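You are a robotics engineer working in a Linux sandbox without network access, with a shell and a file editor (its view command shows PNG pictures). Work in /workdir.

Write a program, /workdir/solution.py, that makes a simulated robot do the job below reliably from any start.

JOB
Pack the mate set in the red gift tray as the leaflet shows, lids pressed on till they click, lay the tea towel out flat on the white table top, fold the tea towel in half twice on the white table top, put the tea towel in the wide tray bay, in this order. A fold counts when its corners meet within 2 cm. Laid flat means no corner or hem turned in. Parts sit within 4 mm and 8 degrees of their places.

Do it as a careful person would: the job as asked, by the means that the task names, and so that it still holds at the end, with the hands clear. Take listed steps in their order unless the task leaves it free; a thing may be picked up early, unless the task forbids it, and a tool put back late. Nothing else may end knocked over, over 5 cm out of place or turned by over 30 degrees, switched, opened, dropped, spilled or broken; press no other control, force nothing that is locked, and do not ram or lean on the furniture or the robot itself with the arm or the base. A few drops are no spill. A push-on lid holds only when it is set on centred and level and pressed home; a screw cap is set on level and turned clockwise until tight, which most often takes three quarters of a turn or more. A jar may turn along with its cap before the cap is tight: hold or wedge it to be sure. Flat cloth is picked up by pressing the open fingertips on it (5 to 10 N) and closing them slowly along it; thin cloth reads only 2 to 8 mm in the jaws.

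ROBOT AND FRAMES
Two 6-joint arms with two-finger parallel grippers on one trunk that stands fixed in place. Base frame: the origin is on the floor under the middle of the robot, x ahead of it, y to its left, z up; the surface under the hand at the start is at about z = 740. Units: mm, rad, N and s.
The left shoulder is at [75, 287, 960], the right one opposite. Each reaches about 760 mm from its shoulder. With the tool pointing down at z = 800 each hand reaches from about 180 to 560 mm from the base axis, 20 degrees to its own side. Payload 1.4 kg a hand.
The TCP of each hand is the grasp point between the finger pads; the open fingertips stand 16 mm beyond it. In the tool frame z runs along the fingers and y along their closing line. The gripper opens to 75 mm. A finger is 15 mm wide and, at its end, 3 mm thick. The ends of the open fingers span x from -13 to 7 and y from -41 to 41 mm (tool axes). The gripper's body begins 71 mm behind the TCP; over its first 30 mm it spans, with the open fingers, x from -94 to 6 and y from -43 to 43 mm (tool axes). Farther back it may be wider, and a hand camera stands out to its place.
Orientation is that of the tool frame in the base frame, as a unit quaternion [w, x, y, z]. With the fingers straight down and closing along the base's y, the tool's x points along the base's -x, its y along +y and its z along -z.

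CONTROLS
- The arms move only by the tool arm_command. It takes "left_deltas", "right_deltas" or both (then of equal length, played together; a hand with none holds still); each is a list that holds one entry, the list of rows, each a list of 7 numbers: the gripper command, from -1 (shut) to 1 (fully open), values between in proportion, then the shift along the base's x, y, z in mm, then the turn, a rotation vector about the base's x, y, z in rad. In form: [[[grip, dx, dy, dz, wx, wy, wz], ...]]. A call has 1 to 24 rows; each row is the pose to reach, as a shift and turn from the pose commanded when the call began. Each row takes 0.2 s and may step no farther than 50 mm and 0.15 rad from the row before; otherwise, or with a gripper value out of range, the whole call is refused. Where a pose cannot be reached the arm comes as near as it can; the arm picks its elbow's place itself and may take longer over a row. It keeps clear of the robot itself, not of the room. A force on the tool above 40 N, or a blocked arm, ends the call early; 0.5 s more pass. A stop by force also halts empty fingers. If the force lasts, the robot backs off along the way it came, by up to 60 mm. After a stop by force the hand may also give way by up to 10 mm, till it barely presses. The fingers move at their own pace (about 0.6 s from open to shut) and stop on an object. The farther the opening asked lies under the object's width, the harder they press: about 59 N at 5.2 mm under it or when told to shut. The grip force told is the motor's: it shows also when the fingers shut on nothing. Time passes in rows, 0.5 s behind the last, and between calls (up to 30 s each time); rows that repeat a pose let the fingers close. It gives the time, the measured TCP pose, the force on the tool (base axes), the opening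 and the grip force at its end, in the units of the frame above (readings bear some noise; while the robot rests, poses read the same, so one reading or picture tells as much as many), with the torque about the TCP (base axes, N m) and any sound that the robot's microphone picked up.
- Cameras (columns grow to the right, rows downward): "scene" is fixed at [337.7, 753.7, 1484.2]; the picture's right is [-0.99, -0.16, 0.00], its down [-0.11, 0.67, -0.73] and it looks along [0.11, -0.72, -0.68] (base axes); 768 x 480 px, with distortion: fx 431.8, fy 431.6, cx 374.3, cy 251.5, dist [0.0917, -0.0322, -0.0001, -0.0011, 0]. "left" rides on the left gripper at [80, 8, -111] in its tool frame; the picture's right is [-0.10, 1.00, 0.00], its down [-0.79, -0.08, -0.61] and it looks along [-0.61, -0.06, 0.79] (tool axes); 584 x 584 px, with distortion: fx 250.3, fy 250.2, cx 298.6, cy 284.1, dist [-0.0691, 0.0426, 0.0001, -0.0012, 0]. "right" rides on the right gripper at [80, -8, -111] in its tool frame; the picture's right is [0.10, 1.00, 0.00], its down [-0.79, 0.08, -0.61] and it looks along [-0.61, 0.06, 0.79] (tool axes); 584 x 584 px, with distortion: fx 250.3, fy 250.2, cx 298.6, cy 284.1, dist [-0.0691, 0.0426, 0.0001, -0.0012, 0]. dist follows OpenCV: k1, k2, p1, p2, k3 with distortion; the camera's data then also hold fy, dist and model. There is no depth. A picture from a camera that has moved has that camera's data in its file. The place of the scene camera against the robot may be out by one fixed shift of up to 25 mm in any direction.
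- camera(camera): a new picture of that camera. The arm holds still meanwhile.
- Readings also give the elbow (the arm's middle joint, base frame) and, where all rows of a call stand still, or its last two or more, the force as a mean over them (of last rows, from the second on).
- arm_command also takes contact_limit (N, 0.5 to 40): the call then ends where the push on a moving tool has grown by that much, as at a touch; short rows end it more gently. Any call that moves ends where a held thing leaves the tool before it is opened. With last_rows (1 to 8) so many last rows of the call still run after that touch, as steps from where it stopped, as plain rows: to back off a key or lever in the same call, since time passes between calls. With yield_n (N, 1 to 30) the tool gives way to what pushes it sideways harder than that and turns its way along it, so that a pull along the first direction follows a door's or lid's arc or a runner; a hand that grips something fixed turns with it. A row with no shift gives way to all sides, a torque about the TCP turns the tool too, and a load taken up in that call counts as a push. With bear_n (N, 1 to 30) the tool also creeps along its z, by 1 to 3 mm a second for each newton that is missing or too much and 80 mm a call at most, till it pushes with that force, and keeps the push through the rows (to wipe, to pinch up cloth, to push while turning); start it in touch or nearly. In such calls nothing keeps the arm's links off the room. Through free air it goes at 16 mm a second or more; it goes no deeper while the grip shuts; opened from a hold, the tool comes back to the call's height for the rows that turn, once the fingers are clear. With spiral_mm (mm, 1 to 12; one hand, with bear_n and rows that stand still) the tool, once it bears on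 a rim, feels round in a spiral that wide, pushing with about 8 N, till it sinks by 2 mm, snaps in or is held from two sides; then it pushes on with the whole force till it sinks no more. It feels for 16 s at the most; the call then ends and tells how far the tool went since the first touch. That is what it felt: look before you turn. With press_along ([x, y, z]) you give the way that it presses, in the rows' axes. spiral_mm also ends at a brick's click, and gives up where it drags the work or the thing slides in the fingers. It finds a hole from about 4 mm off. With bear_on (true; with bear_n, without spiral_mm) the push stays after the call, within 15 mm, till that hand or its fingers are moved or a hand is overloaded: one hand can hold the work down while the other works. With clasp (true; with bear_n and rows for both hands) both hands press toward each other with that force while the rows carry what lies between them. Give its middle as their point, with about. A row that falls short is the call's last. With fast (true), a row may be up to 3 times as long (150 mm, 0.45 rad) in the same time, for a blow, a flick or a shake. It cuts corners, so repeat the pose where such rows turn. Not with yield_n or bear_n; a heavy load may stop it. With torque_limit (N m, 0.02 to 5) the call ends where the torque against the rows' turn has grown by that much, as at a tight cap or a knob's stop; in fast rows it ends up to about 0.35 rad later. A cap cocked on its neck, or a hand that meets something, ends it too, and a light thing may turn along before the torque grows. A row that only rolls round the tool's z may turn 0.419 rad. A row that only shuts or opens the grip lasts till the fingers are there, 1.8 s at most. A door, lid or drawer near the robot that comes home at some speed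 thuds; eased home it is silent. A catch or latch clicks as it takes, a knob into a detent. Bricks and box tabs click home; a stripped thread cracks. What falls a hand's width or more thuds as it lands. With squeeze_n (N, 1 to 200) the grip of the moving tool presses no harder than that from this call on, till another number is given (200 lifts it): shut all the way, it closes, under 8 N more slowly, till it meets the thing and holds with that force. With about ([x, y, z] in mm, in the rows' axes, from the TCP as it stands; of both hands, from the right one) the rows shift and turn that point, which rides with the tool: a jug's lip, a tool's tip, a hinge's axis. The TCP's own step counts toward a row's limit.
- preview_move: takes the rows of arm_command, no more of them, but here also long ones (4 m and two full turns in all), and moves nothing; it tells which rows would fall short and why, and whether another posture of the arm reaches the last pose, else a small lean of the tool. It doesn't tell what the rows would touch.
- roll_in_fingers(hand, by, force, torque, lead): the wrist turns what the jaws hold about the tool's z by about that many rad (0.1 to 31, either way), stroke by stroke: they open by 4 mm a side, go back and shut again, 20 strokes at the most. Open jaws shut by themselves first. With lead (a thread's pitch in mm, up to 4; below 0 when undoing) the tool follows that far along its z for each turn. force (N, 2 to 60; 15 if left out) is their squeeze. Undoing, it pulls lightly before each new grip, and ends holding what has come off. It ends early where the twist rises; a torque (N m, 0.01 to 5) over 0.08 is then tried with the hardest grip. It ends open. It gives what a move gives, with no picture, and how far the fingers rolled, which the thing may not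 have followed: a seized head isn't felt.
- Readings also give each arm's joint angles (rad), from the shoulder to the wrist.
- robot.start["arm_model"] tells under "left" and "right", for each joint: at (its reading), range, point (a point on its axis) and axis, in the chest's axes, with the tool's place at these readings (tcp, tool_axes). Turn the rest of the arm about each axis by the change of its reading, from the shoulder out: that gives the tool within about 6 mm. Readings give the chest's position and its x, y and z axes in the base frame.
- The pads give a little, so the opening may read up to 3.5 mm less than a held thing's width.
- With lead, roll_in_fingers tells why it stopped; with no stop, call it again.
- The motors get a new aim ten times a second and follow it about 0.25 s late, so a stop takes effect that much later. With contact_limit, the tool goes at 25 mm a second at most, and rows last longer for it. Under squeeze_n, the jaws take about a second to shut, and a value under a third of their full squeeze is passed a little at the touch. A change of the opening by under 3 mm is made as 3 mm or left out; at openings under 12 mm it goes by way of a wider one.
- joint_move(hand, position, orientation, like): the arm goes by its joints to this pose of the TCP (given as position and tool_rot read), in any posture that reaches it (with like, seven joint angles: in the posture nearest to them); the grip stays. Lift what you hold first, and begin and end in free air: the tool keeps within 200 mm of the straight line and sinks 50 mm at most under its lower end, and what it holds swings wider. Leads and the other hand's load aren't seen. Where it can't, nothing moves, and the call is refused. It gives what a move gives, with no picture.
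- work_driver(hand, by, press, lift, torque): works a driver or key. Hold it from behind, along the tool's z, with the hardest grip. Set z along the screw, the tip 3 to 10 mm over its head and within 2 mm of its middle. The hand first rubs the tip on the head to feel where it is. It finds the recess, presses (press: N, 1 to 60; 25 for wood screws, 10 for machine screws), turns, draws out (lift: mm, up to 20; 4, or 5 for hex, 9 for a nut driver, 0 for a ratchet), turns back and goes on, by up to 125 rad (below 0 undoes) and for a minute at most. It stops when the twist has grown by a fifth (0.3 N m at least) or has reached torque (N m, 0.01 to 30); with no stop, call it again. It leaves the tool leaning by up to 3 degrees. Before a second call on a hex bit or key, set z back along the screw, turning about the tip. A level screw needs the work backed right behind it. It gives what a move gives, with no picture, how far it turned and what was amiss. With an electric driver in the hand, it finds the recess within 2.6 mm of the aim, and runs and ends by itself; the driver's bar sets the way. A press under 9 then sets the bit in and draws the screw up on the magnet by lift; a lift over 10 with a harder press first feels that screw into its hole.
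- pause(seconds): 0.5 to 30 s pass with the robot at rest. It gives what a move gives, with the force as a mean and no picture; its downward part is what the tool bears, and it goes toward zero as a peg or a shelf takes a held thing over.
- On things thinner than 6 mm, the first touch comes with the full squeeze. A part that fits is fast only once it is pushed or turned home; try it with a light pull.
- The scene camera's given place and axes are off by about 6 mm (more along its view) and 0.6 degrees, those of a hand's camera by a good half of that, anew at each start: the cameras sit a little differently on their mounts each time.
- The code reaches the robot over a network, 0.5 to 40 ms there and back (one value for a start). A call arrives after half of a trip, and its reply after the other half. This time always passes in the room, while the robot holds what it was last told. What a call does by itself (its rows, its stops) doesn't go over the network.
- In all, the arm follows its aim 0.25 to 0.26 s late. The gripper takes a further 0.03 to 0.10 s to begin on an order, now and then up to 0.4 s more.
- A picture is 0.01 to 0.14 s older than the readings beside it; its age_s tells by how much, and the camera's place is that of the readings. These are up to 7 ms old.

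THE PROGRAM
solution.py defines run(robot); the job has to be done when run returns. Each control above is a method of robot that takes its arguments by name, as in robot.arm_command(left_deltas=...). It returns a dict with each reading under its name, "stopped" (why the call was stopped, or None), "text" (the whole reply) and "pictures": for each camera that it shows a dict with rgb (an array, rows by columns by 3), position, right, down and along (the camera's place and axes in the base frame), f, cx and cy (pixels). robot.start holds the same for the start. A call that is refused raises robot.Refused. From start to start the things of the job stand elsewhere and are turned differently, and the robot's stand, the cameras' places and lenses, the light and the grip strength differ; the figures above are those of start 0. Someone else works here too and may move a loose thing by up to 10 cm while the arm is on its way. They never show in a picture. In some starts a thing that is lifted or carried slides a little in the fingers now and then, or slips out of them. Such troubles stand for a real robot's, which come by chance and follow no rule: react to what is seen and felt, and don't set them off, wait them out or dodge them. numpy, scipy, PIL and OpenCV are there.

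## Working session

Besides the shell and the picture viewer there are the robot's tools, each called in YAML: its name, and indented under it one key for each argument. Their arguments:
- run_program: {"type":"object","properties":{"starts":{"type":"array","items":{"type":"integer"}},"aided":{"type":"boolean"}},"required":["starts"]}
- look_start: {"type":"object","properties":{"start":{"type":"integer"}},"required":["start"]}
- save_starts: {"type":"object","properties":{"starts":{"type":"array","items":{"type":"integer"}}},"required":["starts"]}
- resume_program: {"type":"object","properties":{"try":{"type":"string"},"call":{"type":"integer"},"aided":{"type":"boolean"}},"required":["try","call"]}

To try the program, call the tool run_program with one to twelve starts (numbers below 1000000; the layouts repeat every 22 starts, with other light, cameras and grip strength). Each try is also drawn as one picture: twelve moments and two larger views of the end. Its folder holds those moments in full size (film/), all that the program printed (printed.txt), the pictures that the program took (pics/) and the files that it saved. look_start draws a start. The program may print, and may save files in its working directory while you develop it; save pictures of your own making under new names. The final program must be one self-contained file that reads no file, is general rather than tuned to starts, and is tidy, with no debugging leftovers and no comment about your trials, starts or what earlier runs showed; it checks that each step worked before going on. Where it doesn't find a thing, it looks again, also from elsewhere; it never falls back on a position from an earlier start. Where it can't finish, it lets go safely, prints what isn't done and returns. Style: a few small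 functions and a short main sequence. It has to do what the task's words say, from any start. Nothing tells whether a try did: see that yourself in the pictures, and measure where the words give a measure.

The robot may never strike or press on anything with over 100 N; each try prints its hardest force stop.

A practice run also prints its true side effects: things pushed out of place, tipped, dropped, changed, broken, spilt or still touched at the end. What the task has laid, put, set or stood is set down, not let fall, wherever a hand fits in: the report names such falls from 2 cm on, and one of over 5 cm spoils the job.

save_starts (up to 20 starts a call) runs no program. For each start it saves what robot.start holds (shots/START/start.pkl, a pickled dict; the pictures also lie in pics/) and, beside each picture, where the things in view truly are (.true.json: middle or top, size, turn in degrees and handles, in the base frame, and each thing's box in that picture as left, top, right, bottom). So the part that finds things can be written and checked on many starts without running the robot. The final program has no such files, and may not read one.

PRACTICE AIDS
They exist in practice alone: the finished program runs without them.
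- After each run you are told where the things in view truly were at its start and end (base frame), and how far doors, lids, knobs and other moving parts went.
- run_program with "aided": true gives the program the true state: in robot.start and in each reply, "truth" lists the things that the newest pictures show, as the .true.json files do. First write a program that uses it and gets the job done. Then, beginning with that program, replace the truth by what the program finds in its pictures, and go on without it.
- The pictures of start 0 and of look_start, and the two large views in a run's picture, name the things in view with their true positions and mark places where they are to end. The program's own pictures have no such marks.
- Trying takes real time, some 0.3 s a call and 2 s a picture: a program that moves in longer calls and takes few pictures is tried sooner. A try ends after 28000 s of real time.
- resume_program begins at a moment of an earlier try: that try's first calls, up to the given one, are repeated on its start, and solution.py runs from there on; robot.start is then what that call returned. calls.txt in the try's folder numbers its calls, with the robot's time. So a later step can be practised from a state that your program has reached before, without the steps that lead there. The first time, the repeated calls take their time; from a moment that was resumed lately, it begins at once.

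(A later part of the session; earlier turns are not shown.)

```bash
cd /workdir; cat src/hands.py
```

```text
# ---------------------------------------------------------------- handling cloth

def tip_at(point, frame):
    """The hand's pose with its fingertips at this point."""
    return point - frame @ [7 * np.clip(-12 * frame[2, 0], -1, 1), 0, 16], frame


def tips(arm):
    return 2 * arm.point - tip_at(arm.point, arm.frame)[0]


def yaw_of(frame):
    return wrap(heading(frame[:, 1]) - 90)


def pinch_pose(arm, point, yaw, leeway=10):
    """The point, or else the nearest that can be reached, with a steep frame near this yaw that has level fingertips."""
    best = np.clip((point[0] - 480) / 4, 0, 16) * np.cos(np.radians(yaw))
    options = sorted(product(range(-leeway, leeway + 1, 10), range(-36, 61, 4)), key=lambda pair: abs(pair[0]) + abs(pair[1] - best))
    for shift in range(0, 80, 8):
        spot = np.maximum(point + shift * unit(at([390, point[1]], point[2]) - point), [205, -1000, 0])
        for swing, tilt in options:
            poses = [tip_at(at(spot, TABLE + z), facing(yaw + swing, tilt)) for z in (0, 60)]
            if all(arm.reaches(*pose, 0.04) and off_base(pose) > 0 for pose in poses):
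                return spot, poses[0][1]
    raise Trouble(f"the {arm.name} hand cannot reach the towel")


def sweep(paths, frames, step=30.0, within=12.0):
    """Takes the fingertips along these points; the hands lean away from the given frames only as reach demands."""
    def pose(arm, point):
        return tip_at(point, arm.leaned(tip_at(point, frames[arm])[0], frames[arm]))

    return travel({arm: [pose(arm, np.maximum(point, [195, -1000, 0])) for point in points] for arm, points in paths.items()}, step, within)


def towel_view(bench, arm, pose):
    """A picture from this pose of the open hand, without the packed half of the tray."""
    arm.gap = 75
    move(arm, pose[0], arm.leaned(*pose), step=45, within=25)
    view = View(arm)
    view.hide(placed(bench.tray, [(x, y, z) for x in (-150, 150) for y in (-212, -40) for z in (0, 100)]))
    hide_board(view)  #D
    return view


def look_down(bench, arm, point, frame, height=165):
    """A close picture of a place on the table, from a hand that stands much as it will when it grips there."""
    return towel_view(bench, arm, (at(point, CLOTH) - frame @ [35, 0, height], frame))


def hover(spots, heights):
    return {arm: [tip_at(at(point, TABLE + z), frame) for z in heights] for arm, (point, frame) in spots.items()}


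def close_on(spots, push=7, inward=None):
    """Closes the fingertips along the cloth that they press on, and lifts a little. The inward finger, if told, stays."""
    def rows(way):
        return {arm: [tip_at(at(point + (inward[arm] * shut / 2 if inward else 0), floor[arm] + z), frame) for shut, z in way]
                for arm, (point, frame) in spots.items()}

    floor, start = {arm: tips(arm)[2] for arm in spots}, max(arm.gap for arm in spots)
    if V.get('film'): TAG[0], was = 'T pressed', TAG[0]; [View(arm) for arm in spots]; TAG[0] = was  #D
    say('floor', [round(float(z - TABLE), 1) for z in floor.values()])  #D
    for _ in range(8):
        gap = min(max(arm.opening for arm in spots) - 4, start)
        gaps = np.r_[np.linspace(gap, 0, 3 + int(gap / 5)), 0, 0, 0, 0]
        if not play(rows([(start - gap, 0) for gap in gaps]), {arm: np.where(gaps > 12, gaps, 0) for arm in spots}, push)["stopped"]:
            break
    play(rows([(start, z) for z in (0, 0, 6, 12, 12)]), pushes=[3, 0, 0, 0, 0])
    say('held', [(arm.opening, arm.grip) for arm in spots])  #D
    return has_cloth(*spots)


def pinch(spots, gap, push=7, above=80, inward=None):
    """Comes down on these spots, each a point and a frame, with the fingers this far open, and pinches the cloth."""
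    for arm in spots:
        arm.gap = gap
    travel(hover(spots, [above, 25]), 40, 4)
    play(hover(spots, [16, 8, 3, 2, 2, 2]), pushes=[0, 0, 0, 2, 4, 5])
    return close_on(spots, push, inward)


def pinch_corners(corners, gap=42):
    """Pinches corners. The fingers come from within and open there, so that they first lay over what stands up."""
    def rows(way):
        return {arm: [tip_at(at(point + corners[arm][1] @ [x, y, 0], TABLE + z), frame) for x, y, z in way]
                for arm, (point, frame) in spots.items()}

    spots = {arm: pinch_pose(arm, placed(pose, CORNER_GRIP), heading(-pose[1][:, 0] * arm.side) - 90, 90) for arm, pose in corners.items()}
    for arm in spots:
        arm.gap = 13
        say('take_end', arm.name, True, spots[arm][0], 0, round(yaw_of(spots[arm][1])), gap)  #D
    travel(rows([(22, 55, 75), (22, 52, 20)]), 40, 5)
    way = [(21, 38, 16), (20, 24, 14), (18, 10, 13), (16, 0, 12), (11, 0, 12), (5, 0, 12), *[(0, 0, z) for z in (12, 12, 7, 3, 2, 2, 2)]]
    gaps = [13] * 4 + [22, 32] + [gap] * 7
    play(rows(way), {arm: gaps for arm in spots}, [0] * 10 + [2, 4, 5])
    return close_on(spots)


def has_cloth(*arms):
    return all(arm.gap < 9 and 0.7 < arm.opening < 22 and arm.grip > 1.5 for arm in arms)


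def raise_hands(arms):
    """Draws the hands up from the table, round the robot's base plate."""
    sweep({arm: [np.maximum(tips(arm) + z * UP, [x, -1000, 0]) for x, z in ((215, 35), (262, 70), (280, 130))] for arm in arms},
          {arm: arm.frame for arm in arms}, 25, 40)


def release(arms, gap=50):
    """Opens the fingers just over the table and draws them up out of the cloth."""
    frames = {arm: facing(yaw_of(arm.frame)) for arm in arms}
    if any(tips(arm)[2] > TABLE + 45 for arm in arms):
        sweep({arm: [at(tips(arm), TABLE + 20)] for arm in arms}, frames)
    fingers({arm: max(gap, arm.gap) for arm in arms})
    raise_hands(arms)


def park(arm):
    move(arm, np.array([330, 500 * arm.side, 990.0]), facing(15 * arm.side, 5), step=45, within=50)


def overview(bench):
    """The open corners, those with a turned hem, and the green points of the towel, from four pictures of the left hand."""
    park(bench.right)
    seen, green = [], []
    for x, y in ((280, 400), (390, 400), (370, 110), (270, 90)):
        view = towel_view(bench, bench.left, (np.array([x, bench.right_edge + y, 1020]), facing(0, 6)))
        seen += [(length(pose[0] - view.eye[0]), pose, hem_shows(view, pose)) for pose in corners_in(view)]
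        green.append(green_points(view))
    corners, turned = [], []
    for _, pose, is_open in sorted(seen, key=lambda entry: entry[0]):
        if not corner_near(corners + turned, pose[0], 30):
            (corners if is_open else turned).append(pose)
    say('corners', [c[0][:2].round() for c in corners])  #D
    say('turned', [c[0][:2].round() for c in turned])  #D
    return corners, turned, np.vstack(green)


# ---------------------------------------------------------------- laying the towel out

CORNER_GRIP = np.array([29.0, 12.0, 0.0])
NEAR_EDGE = 208.0


def flat_corners(corners):
    """Near right, near left, far right and far left corner, if the towel lies flat in front of the robot; else None."""
    for first in corners:
        places = placed(first, [[0, 0, 0], [TOWEL[0], 0, 0], [0, TOWEL[1], 0], [*TOWEL, 0]])
        four = [corner_near(corners, place, 70) for place in places]
        if first[1][1, 0] > 0.95 and first[1][0, 1] > 0 and all(four):
            misses = pdist([pose[0][:2] for pose in four]) - pdist(places)
            say('flat misses', misses)  #D
            if np.abs(misses).max() < 20:
                return four
    return None


def extremes(points):
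    return points[list(np.unravel_index(cdist(points, points).argmax(), (len(points),) * 2))]


def take_corner(bench, arm, end, outward):
    """Pinches the corner, or else the end of the stripe, at one end of a long edge. Returns the yaw for holding it, or None."""
    for attempt in range(3):
        view = look_down(bench, arm, end - 25 * outward, pinch_pose(arm, end - 15 * outward, 0, 90)[1], 140)
        corner = corner_near(corners_in(view), end, 60)
        if not corner or corner[1][:, 0] @ outward > -0.2 or not hem_shows(view, corner):
            break
        if pinch_corners({arm: joined(corner, (np.array([2, 5, 0]) * attempt, np.eye(3)))}, 44 + 5 * attempt):
            return wrap(yaw_of(arm.frame) - heading(-corner[1][:, 0] * arm.side) + 90)
        release([arm])
    return take_stripe(bench, arm, end, unit(outward * [2.5, 1, 0]), 0, reach=90)


def find_stripe_end(bench, arm, near, outward, yaw, reach):
    """The end of a stripe, at its height as two pictures tell it, and the direction along it; or None."""
    rays, heights = [], CLOTH + np.arange(0, 50, 2.0)[:, None]
    for _ in range(4):
        view = look_down(bench, arm, near + 15 * outward + 60 * len(rays) * np.cross(outward, UP), facing(yaw), 140)
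        if not (found := stripe_end(view, near, outward, reach)):
            return None
        if length((found[0] - near)[:2]) < 40:
            rays.append(view.ground(view.project(found[0]), heights))
        near = found[0]
        if len(rays) == 2:
            near = rays[0][length(rays[0] - rays[1]).argmin()]
            break
    say('stripe_end', near, found[1], len(rays))  #D
    return near, found[1]


def take_stripe(bench, arm, near, outward, yaw, inset=13, gap=42, push=7, reach=200):
    """Pinches the hem at the end of a stripe. Returns the yaw for holding it, or None."""
    for attempt in range(4):
        if found := find_stripe_end(bench, arm, near, outward, yaw, reach):
            near, inward = found
            aligned = heading(inward * (-1 if outward[0] > 0.5 else 1))
            point = near + (inset + 6 * attempt - 0.3 * (near[2] - CLOTH)) * inward + 4 * (gap < 45) * toward(aligned - 90 * arm.side)
            spot = pinch_pose(arm, at(np.maximum(point, [0, bench.tray_edge + 40, 0]), CLOTH), aligned, 90)
            say('take_end', arm.name, False, spot[0], 0, round(yaw_of(spot[1])), gap)  #D
            if pinch({arm: spot}, gap, push, above=110):
                return float(np.clip(wrap(yaw_of(arm.frame) - aligned), -60, 60))
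            release([arm])
    return None


def trailing_end(bench, arm, point, outward):
    """The green point that lies farthest out in a direction, as seen from above a place; or None."""
    TAG[0] = 'T drag'  #D
    green = green_points(look_down(bench, arm, point, facing(0), 220))
    TAG[0] = 'T end'  #D
    green = green[green[:, 1] > bench.tray_edge + 10]
    return green[(green @ outward).argmax()] if len(green) else None


def take_heap(bench, green):
    """Draws a heap open by the end of its top stripe and takes the two corners that this lays bare. Returns the yaws for holding it."""
    left, right = bench.left, bench.right
    near, y = min(extremes(green), key=lambda end: end[0]), bench.right_edge + 45
    frames = {left: facing(0), right: facing(10, 10)}
    if take_stripe(bench, right, green.mean(0) + [20, -80, 0], toward(-80), 70, 30, 48, 10) is None:
        return {right: None}
    start = tips(right)
    sweep({right: [start + [0, -20, 25], at(start + [10, -70, 0], TABLE + 150), [380, near[1] - 190, TABLE + 230],
                   [390, near[1] - 270, TABLE + 150], [390, near[1] - 320, TABLE + 70]]}, frames)
    end = trailing_end(bench, left, near + [30, -60, 0], toward(135))
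    if end is None or end[1] < max(tips(right)[1] + 230, bench.tray_edge + 60):
        park(left)
        sweep({right: [at(tips(right), TABLE + 260), [340, y + 230, TABLE + 260], [320, y + 90, TABLE + 100], [300, y, TABLE + 20]]}, frames)
        release([right])
        park(right)
        end = trailing_end(bench, left, [290, y + 150, 0], toward(135))
    if end is None or take_stripe(bench, left, end, toward(190), 0) is None:
        return {right: None}
    raise_hands([left, right])
    if has_cloth(right):
        sweep({right: [[380, y, TABLE + 150], [355, y, TABLE + 60], [345, y, TABLE + 20]],
               left: [[370, y + 330, TABLE + 170], *[[345, y + 350, TABLE + 170]] * 2]}, frames)
        release([right])
    sweep({left: [[335, y + 440, TABLE + 120]]}, frames)
    end = trailing_end(bench, right, [330, y + 50, 0], toward(205))
    return {left: 0, right: None if end is None else take_stripe(bench, right, end, toward(185), 0)}


HANG_WAY = (0, 480), (0, 600), (0, 600), (0, 600), (30, 520), (80, 430), (170, 340), (310, 260), (430, 200)


def hand_over(bench, holder, taker):
    """Lets the towel hang free from one hand and draws it down to that hand's side. The other pinches the corner that hung lowest."""
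    y, outward = bench.tray_edge + 210 - 120 * holder.side, toward(90 * taker.side)
    park(taker)
    raise_hands([holder])
    points = [at(tips(holder), TABLE + 380), *(np.array([320, y + holder.side * out, TABLE + z]) for out, z in HANG_WAY)]
    poses = [tip_at(point, facing(holder.bearing(point), (point[2] - TABLE) / 6)) for point in points]
    travel({holder: [(point, holder.leaned(point, frame)) for point, frame in poses[:4]]}, 30, 40); scene('high')  #D
    travel({holder: [(point, holder.leaned(point, frame)) for point, frame in poses[4:]]}, 30, 40); scene('drawn')  #D
    end = trailing_end(bench, taker, [320, y + 60 * holder.side, 0], outward) if has_cloth(holder) else None
    return None if end is None else take_stripe(bench, taker, end, outward, 0, reach=80)


def take_diagonal(bench, corners, green):
    """Takes the towel, however it lies, by two opposite corners. Returns the yaws for holding it."""
    left, right, yaw = bench.left, bench.right, None
    within = [corner for corner in corners if length(corner[0] - right.foot) < 600 and corner[0][1] > bench.tray_edge + 30]
    if green[:, 1].max() < bench.tray_edge + 70:
        point = green[length(green - placed(bench.tray, BAY)).argmin()]
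        yaw = 0 if pinch({right: pinch_pose(right, point, 0)}, 50, 10, 110) else None
    elif within:
        yaw = take_corner(bench, right, within[0][0], -within[0][1][:, 0])
    elif take_stripe(bench, left, green[green[:, 1].argmax()], toward(90), 0, reach=120) is not None:
        yaw = hand_over(bench, left, right)
        release([left])
    return {right: yaw, left: None if yaw is None or hand_over(bench, right, left) is None else 0}


def edge_ends(green, corners, how):
    """The right and the left end of the near or the far edge, each with its outward direction."""
    outwards = [toward(side * (45 if how == "far" else 135)) for side in (-1, 1)]
    points = np.vstack([green, *(corner[0] for corner in corners)])
    return [(points[(points @ outward).argmax()], outward) for outward in outwards]


def take_edge(bench, ends):
    """Takes the towel by the two ends of an edge. Returns the yaws for holding it."""
    left, right = bench.left, bench.right
    if (yaw := take_corner(bench, right, *ends[0])) is None:
        return {right: None}
    make_room(right, ends[1][0])
    return {right: yaw, left: take_corner(bench, left, *ends[1])}


def make_room(right, target):
    """Swings the right hand, with its corner, round the place that the left hand is going to."""
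    offset = at(tips(right) - target, 0)
    if offset[1] > -250:
        side = np.sign(offset[0])
        goal = target + [side * min(abs(offset[0]), np.sqrt(max(length(offset) ** 2 - 290 ** 2, 0))), -290, 0]
        raise_hands([right])
        sweep({right: [at([np.clip(goal[0], 290, 480), goal[1]], TABLE + 90)]}, {right: right.frame})


def stretch(bench, frames, start):
    """Draws the raised hands apart until the towel is taut. Returns the y of each hand, or None after a slip."""
    left, right = bench.left, bench.right
    span = length(tips(left) - tips(right))
    for wanted in np.arange(max(span - 25, 270), 580, 20):
        sweep({right: [[400, start, 960]], left: [[400, start + wanted, 960]]}, frames, within=40)
        span = tips(left)[1] - tips(right)[1]
        say('stretch', round(wanted), round(span))  #D
        if not has_cloth(left, right):
            return None
        if 9 < wanted - span < 40:
            break
    return {right: start, left: start + span - 6}


def draw(sides, frames, way, step=25):
    """Takes both hands side by side along a way of (x, height over the table)."""
    sweep({arm: [[x, y, TABLE + z] for x, z in way] for arm, y in sides.items()}, frames, step)


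def smooth_out(outward, start=12, end=56):
    """Opens the fingers along the cloth, each hand in its direction: the inner finger stays and the outer one draws the cloth flat."""
    spots = {arm: (tips(arm) - arm.gap / 2 * outward[arm] * (arm.gap > 9), arm.frame) for arm in outward}
    play(hover({arm: (tips(arm), arm.frame) for arm in outward}, (5, 2, 2, 2)), pushes=[0, 1, 2, 2])
    gaps = np.linspace(start, end, 6)
    play({arm: [tip_at(at(point + outward[arm] * gap / 2, tips(arm)[2]), frame) for gap in gaps] for arm, (point, frame) in spots.items()},
         {arm: gaps for arm in outward}, 2)
    ease(*outward)
    return spots


def stroke(spots, outward, start):
    """Comes down with the inner finger on a spot and the fingers this far open, and smooths the cloth outward from there."""
    for arm in spots:
        arm.gap = max(arm.gap, 13)
    travel({arm: [tip_at(at(tips(arm), max(tips(arm)[2], TABLE + 38)), arm.frame)] for arm in spots}, 20, 20)
    for arm in spots:
        arm.gap = start
    travel(hover({arm: (point + outward[arm] * start / 2, frame) for arm, (point, frame) in spots.items()}, (38, 38, 30)), 25, 3)
    smooth_out(outward, start, 66)


def sideways(arms):
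    return {arm: unit(at(arm.frame[:, 1], 0)) * arm.side for arm in arms}


def swing_down(sides, frames, way):
    """Lets the towel hang over the first point of a way and takes it down the rest so quickly that its hem trails as it lands."""
    draw(sides, frames, [(380, 375), (way[0][0], 375), *[way[0]] * 4], 20)
    scene('hang')  #D
    poses = {arm: [tip_at(np.array([x, y, TABLE + z]), frames[arm]) for x, z in way[1:]] for arm, y in sides.items()}
    play({arm: [tip_at(np.array([x, sides[arm], TABLE + z]), arm.leaned(*pose)) for (x, z), pose in zip(way[1:], poses[arm])]
          for arm in sides}, fast=True)


LANDING = (326, 350), (232, 318), (218, 215), (180, 170), (128, 143), (86, 105), (55, 85), (35, 58), (20, 40), (5, 21), (0, 10)


def lay_out(bench, yaws, how):
    """Lets the towel hang from both hands and lays it down, drawing its near edge near or its far edge far. Returns the hands' span."""
    frames = {arm: facing(yaw, 16 * (how == "far") * np.cos(np.radians(yaw))) for arm, yaw in yaws.items()}
    raise_hands(frames)
    if not (sides := stretch(bench, frames, bench.right_edge + 45)):
        return 0
    span = sides[bench.left] - sides[bench.right]
    way = [(545 - distance if how == "far" else 218 + distance, height * (1 if span < TOWEL[0] else 0.8)) for distance, height in LANDING]
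    swing_down(sides, frames, way[:-2])
    draw(sides, {arm: pinch_pose(arm, at([way[-1][0], sides[arm]], CLOTH), yaw)[1] for arm, yaw in yaws.items()}, way[-2:])
    say('RESULT lay', how, round(span)); scene('lay ' + how)  #D
    if span < TOWEL[0] and all(abs(yaw) < 35 for yaw in yaws.values()):
        smooth_out(sideways(frames))
    return span


def take_free_corner(bench):
    """The towel lies doubled along its diagonal. The left hand changes over to the right hand's neighbour along the long edge."""
    release([bench.left])
    end = trailing_end(bench, bench.left, [430, tips(bench.right)[1] + 340, 0], toward(15))
    return None if end is None else take_corner(bench, bench.left, end, toward(15))


def spread(bench, heap):
    """Lifts and lays the towel until it lies flat. Returns its corners."""
    done = []
    for attempt in range(V['lays'] + 1):
        TAG[0] = 'T overview'  #D
        corners, turned, green = overview(bench)
        if len(green) < 30:
            raise Trouble("the towel is not to be seen")
        say('STATE', attempt, corners_truth(), done)  #D
        if four := flat_corners(corners) or V.get('cheat') and true_four(bench, attempt):
            say('FLAT', attempt, bool(flat_corners(corners)))  #D
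            return four
        if attempt == V['lays']: break  #D
        park(bench.left)
        TAG[0] = 'T end'  #D

        def promise(how):
            (right, _), (left, _) = edge_ends(green, corners, how)
            marks = [2 if corner_near(corners, end, 45) else 0 if corner_near(turned, end, 60) else 1 for end in (right, left)]
            return min(marks) - 1.2 * (done[-1:] == [how]) - done[-2:].count(how) / 2 - 9 * (left[1] - right[1] < 330)

        how = max(("far", "near"), key=promise)
        say('RESULT plan', how, promise(how), heap)  #D
        if promise(how) > -5 and (len(corners) > 1 or len(done) % 4 < 3):
            yaws = take_edge(bench, edge_ends(green, corners, how))
        else:
            how, yaws = "near", take_heap(bench, green) if heap and not done else take_diagonal(bench, corners, green)
        done.append(how)
        if None not in yaws.values() and lay_out(bench, yaws, how) > TOWEL[0] and how == "near":
            yaws[bench.left] = take_free_corner(bench)
            if None not in yaws.values():
                lay_out(bench, yaws, how)
        release([bench.right, bench.left])
    raise Trouble("the towel does not lie flat")
```

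```bash
cd /workdir; cat src/fold.py src/exp.py src/debug.py src/x29.py
```

```text
# ---------------------------------------------------------------- folding the towel

FOLD_WAY = [(485, 325, 60), (445, 315, 58), (400, 298, 55), (350, 270, 50), (315, 240, 45), (302, 205, 40), (308, 170, 35),
            (335, 130, 22, 12), (365, 85, 12, 26), (385, 45, 6, 30)]
OVERHANG = 19.0


def inspect(bench, arm, point, tag, height=150):
    TAG[0] = 'T ' + tag
    view = look_down(bench, arm, point, facing(0), height)
    say('RESULT', tag, pairs(), TRUTH['tea towel']['top_z'])  #D
    return view


def pitched(arm, point, frame, pitch, lean=0):
    """The hand's pose with its fingertips at a point, leaning outward and swung forward by as much of this pitch as it can."""
    frames = [about(0, -np.radians(lean * arm.side)) @ about(1, -np.radians(angle)) @ frame for angle in np.arange(pitch, -12, -4)]
    poses = [pose for pose in (tip_at(point, frame) for frame in frames) if arm.reaches(*pose, 0.03) and off_base(pose) > 8]
    return poses[0] if poses else tip_at(point, arm.leaned(*tip_at(point, frames[0])))


def carry(sides, frames, way, step=20, within=30):
    """Takes both hands side by side along a way of (x, height over the table, pitch, lean). An x may be told for each hand."""
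    travel({arm: [pitched(arm, np.array([x[arm] if isinstance(x, dict) else x, y, TABLE + z]), frames[arm], *angles) for x, z, *angles in way]
            for arm, y in sides.items()}, step, within)


def first_fold(bench, four):
    """Lifts the towel by its far corners, lays its lower half down and draws the upper half over it. Returns its ends."""
    arms = [bench.right, bench.left]
    TAG[0] = 'T far'  #D
    park(bench.left)
    yaws = take_edge(bench, [(corner[0], toward(angle)) for corner, angle in zip(four[2:], (-45, 45))])
    if None in yaws.values():
        raise Trouble("the towel's corners could not be pinched")
    frames = {arm: facing(yaws[arm], -np.degrees(np.arcsin(arm.frame[2, 0]))) for arm in arms}
    carry({arm: tips(arm)[1] for arm in arms}, frames, [(515, 50, 18), (480, 130, 38)], 30, 40)
    if not (sides := stretch(bench, {arm: about(1, -0.7) @ frames[arm] for arm in arms}, bench.tray_edge + 150)):
        raise Trouble("the towel slipped")
    carry(sides, frames, [(440, 320, 55), *[(505, 375, 60)] * 3, (505, 345, 60), *FOLD_WAY], 18)
    TAG[0] = 'T fold1 aim'  #D
    hems = {arm: lower_hem(View(arm), tips(arm), arm.side) for arm in arms}
    true = {arm: true_corner(at([420, sides[arm] + 30 * arm.side], 0), False, 90)[0][0] for arm in arms}  #D
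    say('RESULT hems', [hems[arm] and round(hems[arm]) for arm in arms], [round(true[arm]) for arm in arms])  #D
    goals = {arm: (hem or FOLD_WAY[0][0] - 35) - 16 for arm, hem in hems.items()}
    carry(sides, frames, [({arm: x - 8 for arm, x in goals.items()}, 30, 5, 10), (goals, 12, 0, 0)], 12, 4)
    TAG[0] = 'T fold1 laid'; View(arms[0]); View(arms[1]); say('RESULT laid', round(sides[arms[1]] - sides[arms[0]]), pairs())  #D
    middle, along = sum(tips(arm) for arm in arms) / 2, unit(at(tips(arms[1]) - tips(arms[0]), 0))
    ends = [(at(middle + 235 * arm.side * along - 70 * np.cross(along, UP), CLOTH), about(2, np.radians(heading(-arm.side * along)))) for arm in arms]
    outward = sideways(arms)
    stroke(smooth_out(outward), outward, 24)
    release(arms)
    say('RESULT fold1 done', pairs())  #D
    return ends


def slant(lean, tilt, yaw):
    """Fingers that lean across their jaws, tips toward the robot's right."""
    return about(2, np.radians(yaw)) @ about(0, -np.radians(lean)) @ facing(0, tilt)


def shove(arm, point, shift, swing=0, yaw=0, gap=70):
    """Presses the open fingertips on the cloth at a point, and slides and turns it. Returns the motion as a pose."""
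    arm.gap = gap
    spot = {arm: pinch_pose(arm, point, yaw, 0)}
    travel(hover(spot, [70, 28]), 40, 8)
    play(hover(spot, [18, 10, 6, 6, 6]), pushes=[0, 0, 1, 3, 3])
    start, frame = tips(arm), arm.frame
    for attempt in range(3):
        miss = at(start + shift - tips(arm), 0)
        if length(miss) < 3.5:
            break
        shares = np.r_[np.linspace(0, 1, 2 + int(max(length(miss) / 18, abs(swing) / 6 * (attempt == 0))))[1:], 1, 1]
        poses = [(at(tips(arm) + share * (miss + (4 + 3 * attempt) * unit(miss)), start[2]), about(2, np.radians(swing * max(share, attempt > 0))) @ frame) for share in shares]
        play({arm: [tip_at(point, arm.leaned(*tip_at(point, frame))) for point, frame in poses]}, pushes=3)
        say('shove', shift, swing, 'miss', tips(arm) - start - shift, round(wrap(yaw_of(arm.frame) - yaw_of(frame) - swing)))  #D
    turned = about(2, np.radians(yaw_of(arm.frame) - yaw_of(frame)))
    motion = at(tips(arm) - turned @ start, 0), turned
    ease(arm)
    raise_hands([arm])
    return motion


def look_at_end(bench, arm, end, height=200):
    """The pose of an end of the folded towel as the hand sees it from above, and the picture."""
    view = look_down(bench, arm, placed(end, [20, 0, 0]), facing(0), height)
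    return end_near(view, end) or end, view


def slide_out(bench, ends):
    """Slides the folded towel until its left end overhangs the table a little. Returns its ends."""
    for attempt in range(4):
        TAG[0] = 'T slide'  #D
        ends[1], view = look_at_end(bench, bench.left, ends[1], 220)
        bench.table_edge = bench.table_edge if attempt else table_edge(view, ends[1][0] + [0, 130, 0], 170)
        way = bench.table_edge + OVERHANG - ends[1][0][1]
        say('RESULT edge', bench.table_edge - bench.tray_edge, 'way', round(way), pairs())  #D
        if abs(way) < 5:
            break
        motion = shove(bench.left, placed(ends[int(way > 0)], [100, 0, 0]), np.array([0, way, 0]))
        ends = [joined(motion, end) for end in ends]
    return ends


def grip_overhang(arm, hem, yaw, depth, lean=35):
    """Grips all layers of an edge that overhangs the table, one finger coming from below."""
    tilt = next((tilt for tilt in range(4, 40, 3) if arm.reaches(*tip_at(at(hem + [0, -10, 0], TABLE + 40), slant(lean, tilt, yaw)), 0.03)), 40)
    frame, outward = slant(lean, tilt, yaw), toward(yaw + 90)

    def rows(way):
        return {arm: [tip_at(at(hem + out * outward, TABLE + z) - gap / 2 * frame[:, 1], frame) for out, z, gap in way]}

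    arm.gap, low = 75, -depth / np.tan(np.radians(lean)) - 0.45 * depth
    travel(rows([(22, 70, 75), (22, low + 10, 75), (10, low, 75)]), 30, 6)
    travel(rows([(-depth, low, 75)]), 10, 3)
    TAG[0] = 'T under'; View(arm)  #D
    way = np.c_[-depth - np.array([0, 0, 0, 1, 3, 5, 6, 6, 6, 6]), np.r_[np.linspace(low + 8, 16, 6), 16, 16, 16, 16], [66, 56, 46, 36, 26, 14, 0, 0, 0, 0]]
    play(rows(way), {arm: way[:, 2]})
    say('RESULT held', arm.opening, lean, tilt); TAG[0] = 'T held'; View(arm)  #D
    if not has_cloth(arm):
        raise Trouble("the towel's overhanging edge could not be gripped")
    return tilt


TURN_WAY = [(0.06, 55, 15), (0.2, 110, 0), (0.36, 165, -5), (0.5, 190, -10), (0.64, 165, -15), (0.8, 110, -25), (0.92, 62, -42),
            (0.98, 34, -52), (1, 22, -52)]


def second_fold(bench, ends):
    """Takes the left end of the folded towel where it overhangs the table, and turns it over onto the right end. Returns that end."""
    arm, aside = bench.left, V['aside']
    park(bench.right)
    ends = slide_out(bench, ends)
    TAG[0] = 'T aim'  #D
    ends[0], _ = look_at_end(bench, arm, ends[0])
    ends[0], _ = look_at_end(bench, arm, ends[0])
    yaws = heading(ends[0][1][:, 0]) - 90, heading(ends[1][1][:, 0]) + 90
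    tilt = grip_overhang(arm, placed(ends[1], [0, aside, 0]), yaws[1], 16)
    start, goal = tips(arm), placed(ends[0], [12, -aside, 0])
    way = [tip_at(at(start + share * (goal - start), TABLE + z), slant(lean, tilt, yaws[1] + share * (yaws[0] - yaws[1]))) for share, z, lean in TURN_WAY]
    travel({arm: way[:7]}, 20, 30)
    TAG[0] = 'T arc low'; View(arm); say('RESULT low', pairs())  #D
    travel({arm: way[7:]}, 12, 4)
    TAG[0] = 'T arc laid'; View(arm); say('RESULT laid2', pairs())  #D
    draw_out(arm, -ends[0][1][:, 0])
    TAG[0] = 'T fold2 done'  #D
    look_at_end(bench, arm, ends[0]); say('RESULT fold2 done', pairs(), TRUTH['tea towel']['top_z'])  #D
    return ends[0]


def draw_out(arm, outward):
    """Opens a hand that leans on an edge of the towel, and draws its lower finger out from under it."""
    point, upper = tips(arm), arm.frame[:, 1] * np.sign(arm.frame[2, 1])
    way = [(13, 0, 0), (22, 4, 0), (28, 14, 0), (28, 26, 2), (28, 38, 10), (28, 46, 30)]
    play({arm: [tip_at(point + gap / 2 * upper + out * outward + z * UP, arm.frame) for gap, out, z in way]}, {arm: [gap for gap, *_ in way]})
    raise_hands([arm])


def take_packet(bench, end):
    """Turns the folded towel a quarter round, slides a long side over the table's edge and grips it there. Returns its end, from the fingertips."""
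    arm, hems = bench.left, V['side'] == 'hems'
    middle, grip = placed(end, [116, 0, 0]), np.array([100, -86, 0] if hems else [116, 86, 0])
    swing = (180 if hems else 0) - heading(end[1][:, 0])
    end = joined(shove(arm, middle, at([350, bench.table_edge - 110], CLOTH) - middle, swing, -60 if hems else 55), end)
    for _ in range(4):
        TAG[0] = 'T turned'  #D
        end, _ = look_at_end(bench, arm, end)
        way = bench.table_edge + 28 - placed(end, grip)[1]
        say('RESULT turned', round(way), pairs())  #D
        if abs(way) < 5:
            break
        end = joined(shove(arm, placed(end, [116, 0, 0]), np.array([0, way, 0])), end)
    grip_overhang(arm, placed(end, grip), wrap(heading(end[1][:, 0]), 180), 25)
    return -grip @ about(2, np.pi * hems) + [0, 28, 0], about(2, np.pi * hems)


RIM_WAY = (-200, 230, 62), (115, 220, 66), (115, 215, 66), (115, 165, 66), (100, 145, 64), (68, 120, 60), (35, 95, 56), (5, 70, 52), (-18, 50, 48)


def lay_on_rim(bench, held):
    """Carries the hanging packet to the tray and lays it down, half in the bay and half on the rim. Returns its end."""
    arm, start, yaw = bench.left, tips(bench.left), heading(bench.tray[1][:, 0])
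    x = -placed(held, [116, 0, 0])[0]
    way = [(at(start - [0, back, 0], TABLE + z), slant(lean, 0, yaw)) for back, z, lean in ((5, 60, 42), (25, 150, 52), (50, 225, 60))]
    way += [(placed(bench.tray, [x, TRAY_HALF[1] - inside, z]), slant(lean, 0, yaw)) for inside, z, lean in RIM_WAY]
    way = [tip_at(point, arm.leaned(*tip_at(point, frame))) for point, frame in way]
    travel({arm: way[:6]}, 22, 30)
    TAG[0] = 'T carried'; View(arm); scene('carried'); say('RESULT carried', pairs())  #D
    travel({arm: way[6:]}, 14, 6)
    TAG[0] = 'T on rim'; View(arm); say('RESULT on rim', pairs())  #D
    end = joined((at(tips(arm), CLOTH), bench.tray[1]), held)
    draw_out(arm, bench.tray[1][:, 1])
    park(arm)
    return end


def draw_into_bay(bench, end):
    """Slides the packet off the rim, to the middle of the bay."""
    arm, bay = bench.right, placed(bench.tray, BAY - [0, 5, 0])
    for attempt in range(3):
        TAG[0] = 'T bay look'  #D
        view = look_down(bench, arm, placed(end, [90, 0, 0]), facing(0, 5), 230)
        end = end_near(view, end, CLOTH + (10 if attempt else 22)) or end
        middle, swing = placed(end, [116, 0, 0]), wrap(heading(bench.tray[1][:, 0]) - heading(end[1][:, 0]), 180)
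        say('RESULT bay', (bay - middle)[:2], round(swing), pairs(), TRUTH['tea towel']['top_z'])  #D
        if length((bay - middle)[:2]) < 16 and abs(swing) < 7:
            say('RESULT place', (corners() + bench.d - bay).astype(int).tolist(), np.array(TRUTH['tea towel']['centre']) + bench.d - bay)  #D
            return
        point = at([middle[0], min(middle[1], max(middle[1] - 55, bay[1] + 25))], CLOTH)
        shift = at(bay + (point - middle) @ about(2, np.radians(swing)).T - point, 0)
        end = joined(shove(arm, point, shift, swing, gap=34), end)
    raise Trouble("the towel does not lie in the bay")

class Desk: pass
V = dict(lays=4)
def fresh(robot):
    L, R = Arm(robot, 'left'), Arm(robot, 'right')
    TAG[0] = 'cal'; say('start', start_no())
    b = Desk(); b.left, b.right = L, R
    b.tray = calibrate(R)
    move(R, [330, -580, 1000], facing(-30, 10))
    calibrate(L, b.tray)
    b.d = b.tray[0] - at(TRUTH['red gift tray']['centre'], TABLE)
    b.tray_edge = b.tray[0][1] + 212
    b.right_edge = max(b.tray[0][1] + 212 + 50, -70)
    return b
def rel(): c = corners(); return (c - c.mean(0)).round().astype(int).tolist()
def corners_truth():
    c = corners(); return (pdist(c[:, :2]) - pdist([[0, 0], [465, 0], [465, 349], [0, 349]])).round(), c[:, 2], TRUTH['tea towel']['lies_open'], TRUTH['tea towel']['top_z']
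def pairs():
    c = corners(); return ' '.join(f"{i}{j}:{(c[i] - c[j]).astype(int).tolist()}" for i, j in ((0, 3), (1, 2), (3, 2))).replace(', ', ',') + f' max {pdist(c).max():.0f}'
BENCH = []
def true_corner(point, stacked, reach=70):
    c = corners() + BENCH[0].d; near = [p for p in c if length((p - point)[:2]) < reach] or [point]
    p = max(near, key=lambda p: p[2]) if stacked else min(near, key=lambda p: p[2]); right = p[1] < BENCH[0].tray_edge + 330
    return at(p, CLOTH), about(2, np.radians(90 if right else -90)) @ about(0, np.pi * right)
def true_four(b, attempt):
    miss, _, lies, _ = corners_truth()
    if lies < 0.93 or np.abs(miss).max() > (30 if attempt > 1 else 20): return None
    c = corners() + b.d; c = c[np.argsort(c[:, 0])]; c = [*sorted(c[:2], key=lambda p: p[1]), *sorted(c[2:], key=lambda p: p[1])]
    return [(at(p, CLOTH), about(2, np.radians(90 if k % 2 == 0 else -90)) @ about(0, np.pi * (k in (0, 3)))) for k, p in enumerate(c)]


import pickle, time, traceback
np.set_printoptions(precision=1, suppress=True, linewidth=200)
LOG = open("log.txt", "w")
PICS = []
FITS = []
SCORE = [0, 0]
TRUTH = {}
T0 = time.time()
def say(*a):
    print(*a, file=LOG, flush=True)
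def note(reply, rows, first, options):
    for arm, poses in rows.items():
        p, R = poses[min(first + 23, len(poses) - 1)]
        say(f"  t{reply['time_s']:.1f} r{time.time()-T0:.0f} {arm.name[0]} n{len(poses)}", p, 'e', arm.point - p, np.degrees(turn_vector(arm.frame @ R.T)), 'F', arm.force, 'op', arm.opening, options or '', reply['stopped'] or '')
    extra = [l for l in reply['text'].split('\n') if not l.startswith(('left_', 'right_', 'chest', 'time_s')) and 'joints allow' not in l]
    extra = [l[:110] for l in extra if 'stops so far' not in l]
    if extra: say('    >>', extra)
TAG = ['']
def keep(reply, name, arm=None, tag=''):
    tag = tag or TAG[0]; del FITS[:]
    p = reply['pictures'][name]
    for t in reply.get('truth') or []: TRUTH[t['name']] = t
    PICS.append(dict(cam=name, tag=tag, taken=reply.get('taken'), pic={k: (cv2.imencode('.png', np.array(p[k]))[1] if k == 'rgb' else p[k]) for k in p.keys()}, truth=reply.get('truth'),
        arm=arm and {k: v for k, v in arm.__dict__.items() if k != 'robot'}))
    t = TRUTH.get('tea towel')
    say('PIC', len(PICS) - 1, name, tag, *((np.array(t['own_corners']).astype(int).tolist(), t['lies_open'], t['top_z']) if t and (tag.startswith('T') or name == 'scene') else ()))
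def shot(robot, name, arm=None, tag='T'):
    keep(robot.camera(camera=name), name, arm, tag)
def corners():
    return np.array(TRUTH['tea towel']['own_corners'])
def run(robot):
    ROBOT.append(robot)
    try:
        main(robot)
    except Exception:
        say(traceback.format_exc()); print(traceback.format_exc()[-150:])
    pickle.dump(PICS, open('log.pkl', 'wb'))
NAMES = {("tin", "green"): "green yerba tin", ("tin", "pink"): "pink sugar tin", ("tin", "orange"): "orange coffee tin", ("cup", "cup"): "wooden mate cup",
         ("lid", "green"): "green tin lid", ("lid", "pink"): "pink tin lid", ("lid", "orange"): "orange tin lid", "straw": "steel drinking straw"}
def true_miss(key):
    if NAMES[key] not in TRUTH: return ''
    t, tr = TRUTH[NAMES[key]], TRUTH['red gift tray']
    P = at(tr['centre'], 740), about(2, np.radians(wrap(tr['yaw'], 90)))
    goal = STRAW_SEAT[0] if key == 'straw' else at(RINGS[key[1]], SEAT_HEIGHTS[key[0]] + HEIGHTS[key[0]] / 2)
    return f"TRUE {placed(P, goal) - t['centre']} tilt {t['tilt']} tray {tr['centre'][:2]} {tr['yaw']}"
SCENES = np.array([[338, 754, 1484], [236, 1400, 1979], [-519, 797, 2226], [156, -425, 1776], [208, -835, 1928], [-326, 812, 2268], [331, 1068, 1771], [42, -158, 2112], [104, 756, 1421], [116, 385, 1684], [344, 506, 1565], [246, 730, 1453], [-216, 669, 1892], [68, 250, 2211], [-287, 766, 2322], [-362, -1708, 2275], [163, 761, 1502], [169, -710, 1705], [14, 1080, 1592], [42, -868, 2013], [-100, -1410, 1892], [262, -1164, 1674], [230, 790, 1944], [-216, 1721, 2261], [68, 263, 1856], [169, -256, 1815], [301, -577, 1696], [211, -574, 1701], [310, 1028, 1818], [230, -591, 1612], [183, -901, 1413], [209, 607, 1507], [78, 858, 1632], [-60, 1000, 2182], [78, -877, 1955], [-503, 854, 2146], [-17, 392, 1730], [175, 710, 1536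], [-796, -2533, 1814], [73, 913, 1107], [-88, -741, 2011], [-191, -1916, 2148], [206, 157, 1855], [47, -1097, 2282], [-57, -688, 2006], [210, 1340, 2052], [246, -659, 1699], [191, -666, 1669], [353, -789, 1476], [-367, 724, 2296], [272, 831, 1495], [-453, -2289, 2268], [206, 153, 1881], [137, -459, 1795], [84, 983, 2102], [209, 525, 1655], [-234, 802, 2319], [-367, 854, 2232], [-368, 715, 2312], [57, 17, 1876], [10, 113, 1872], [201, 18, 1944], [58, -972, 1889], [110, -1232, 1633], [-57, -74, 2174], [-540, -2348, 2329], [331, 800, 1409], [212, 870, 1959], [181, -193, 1905], [202, -807, 1555], [218, -547, 1707], [-649, -985, 1921], [406, 788, 1561], [222, 624, 1503], [67, -1156, 1634], [295, 513, 1618], [383, 639, 1395], [201, -73, 1840], [209, 781, 1435], [124, 96, 1889]])
ROBOT = []
def start_no():
    return int(length(SCENES - ROBOT[0].start['pictures']['scene']['position']).argmin())
def scene(tag):
    shot(ROBOT[0], 'scene', None, tag)
def hide_board(view):
    for n in ('green tin lid', 'green yerba tin'):
        if n in TRUTH: view.hide(np.vstack([circle(TRUTH[n]['centre'] + np.array([0, 0, z]), 55) for z in ((-10, 15) if 'lid' in n else (-45, 45))]))
def main(robot):
    b = fresh(robot); BENCH.append(b); N = start_no()
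    V.update(lays=3, cheat=True, aside=[0, 18][N % 2], side=['hems', 'crease'][N // 2 % 2], heap=N % 3 > 0); say('RESULT variant', V)
    end = second_fold(b, first_fold(b, spread(b, V['heap'])))
    draw_into_bay(b, lay_on_rim(b, take_packet(b, end)))
    scene('end')
```

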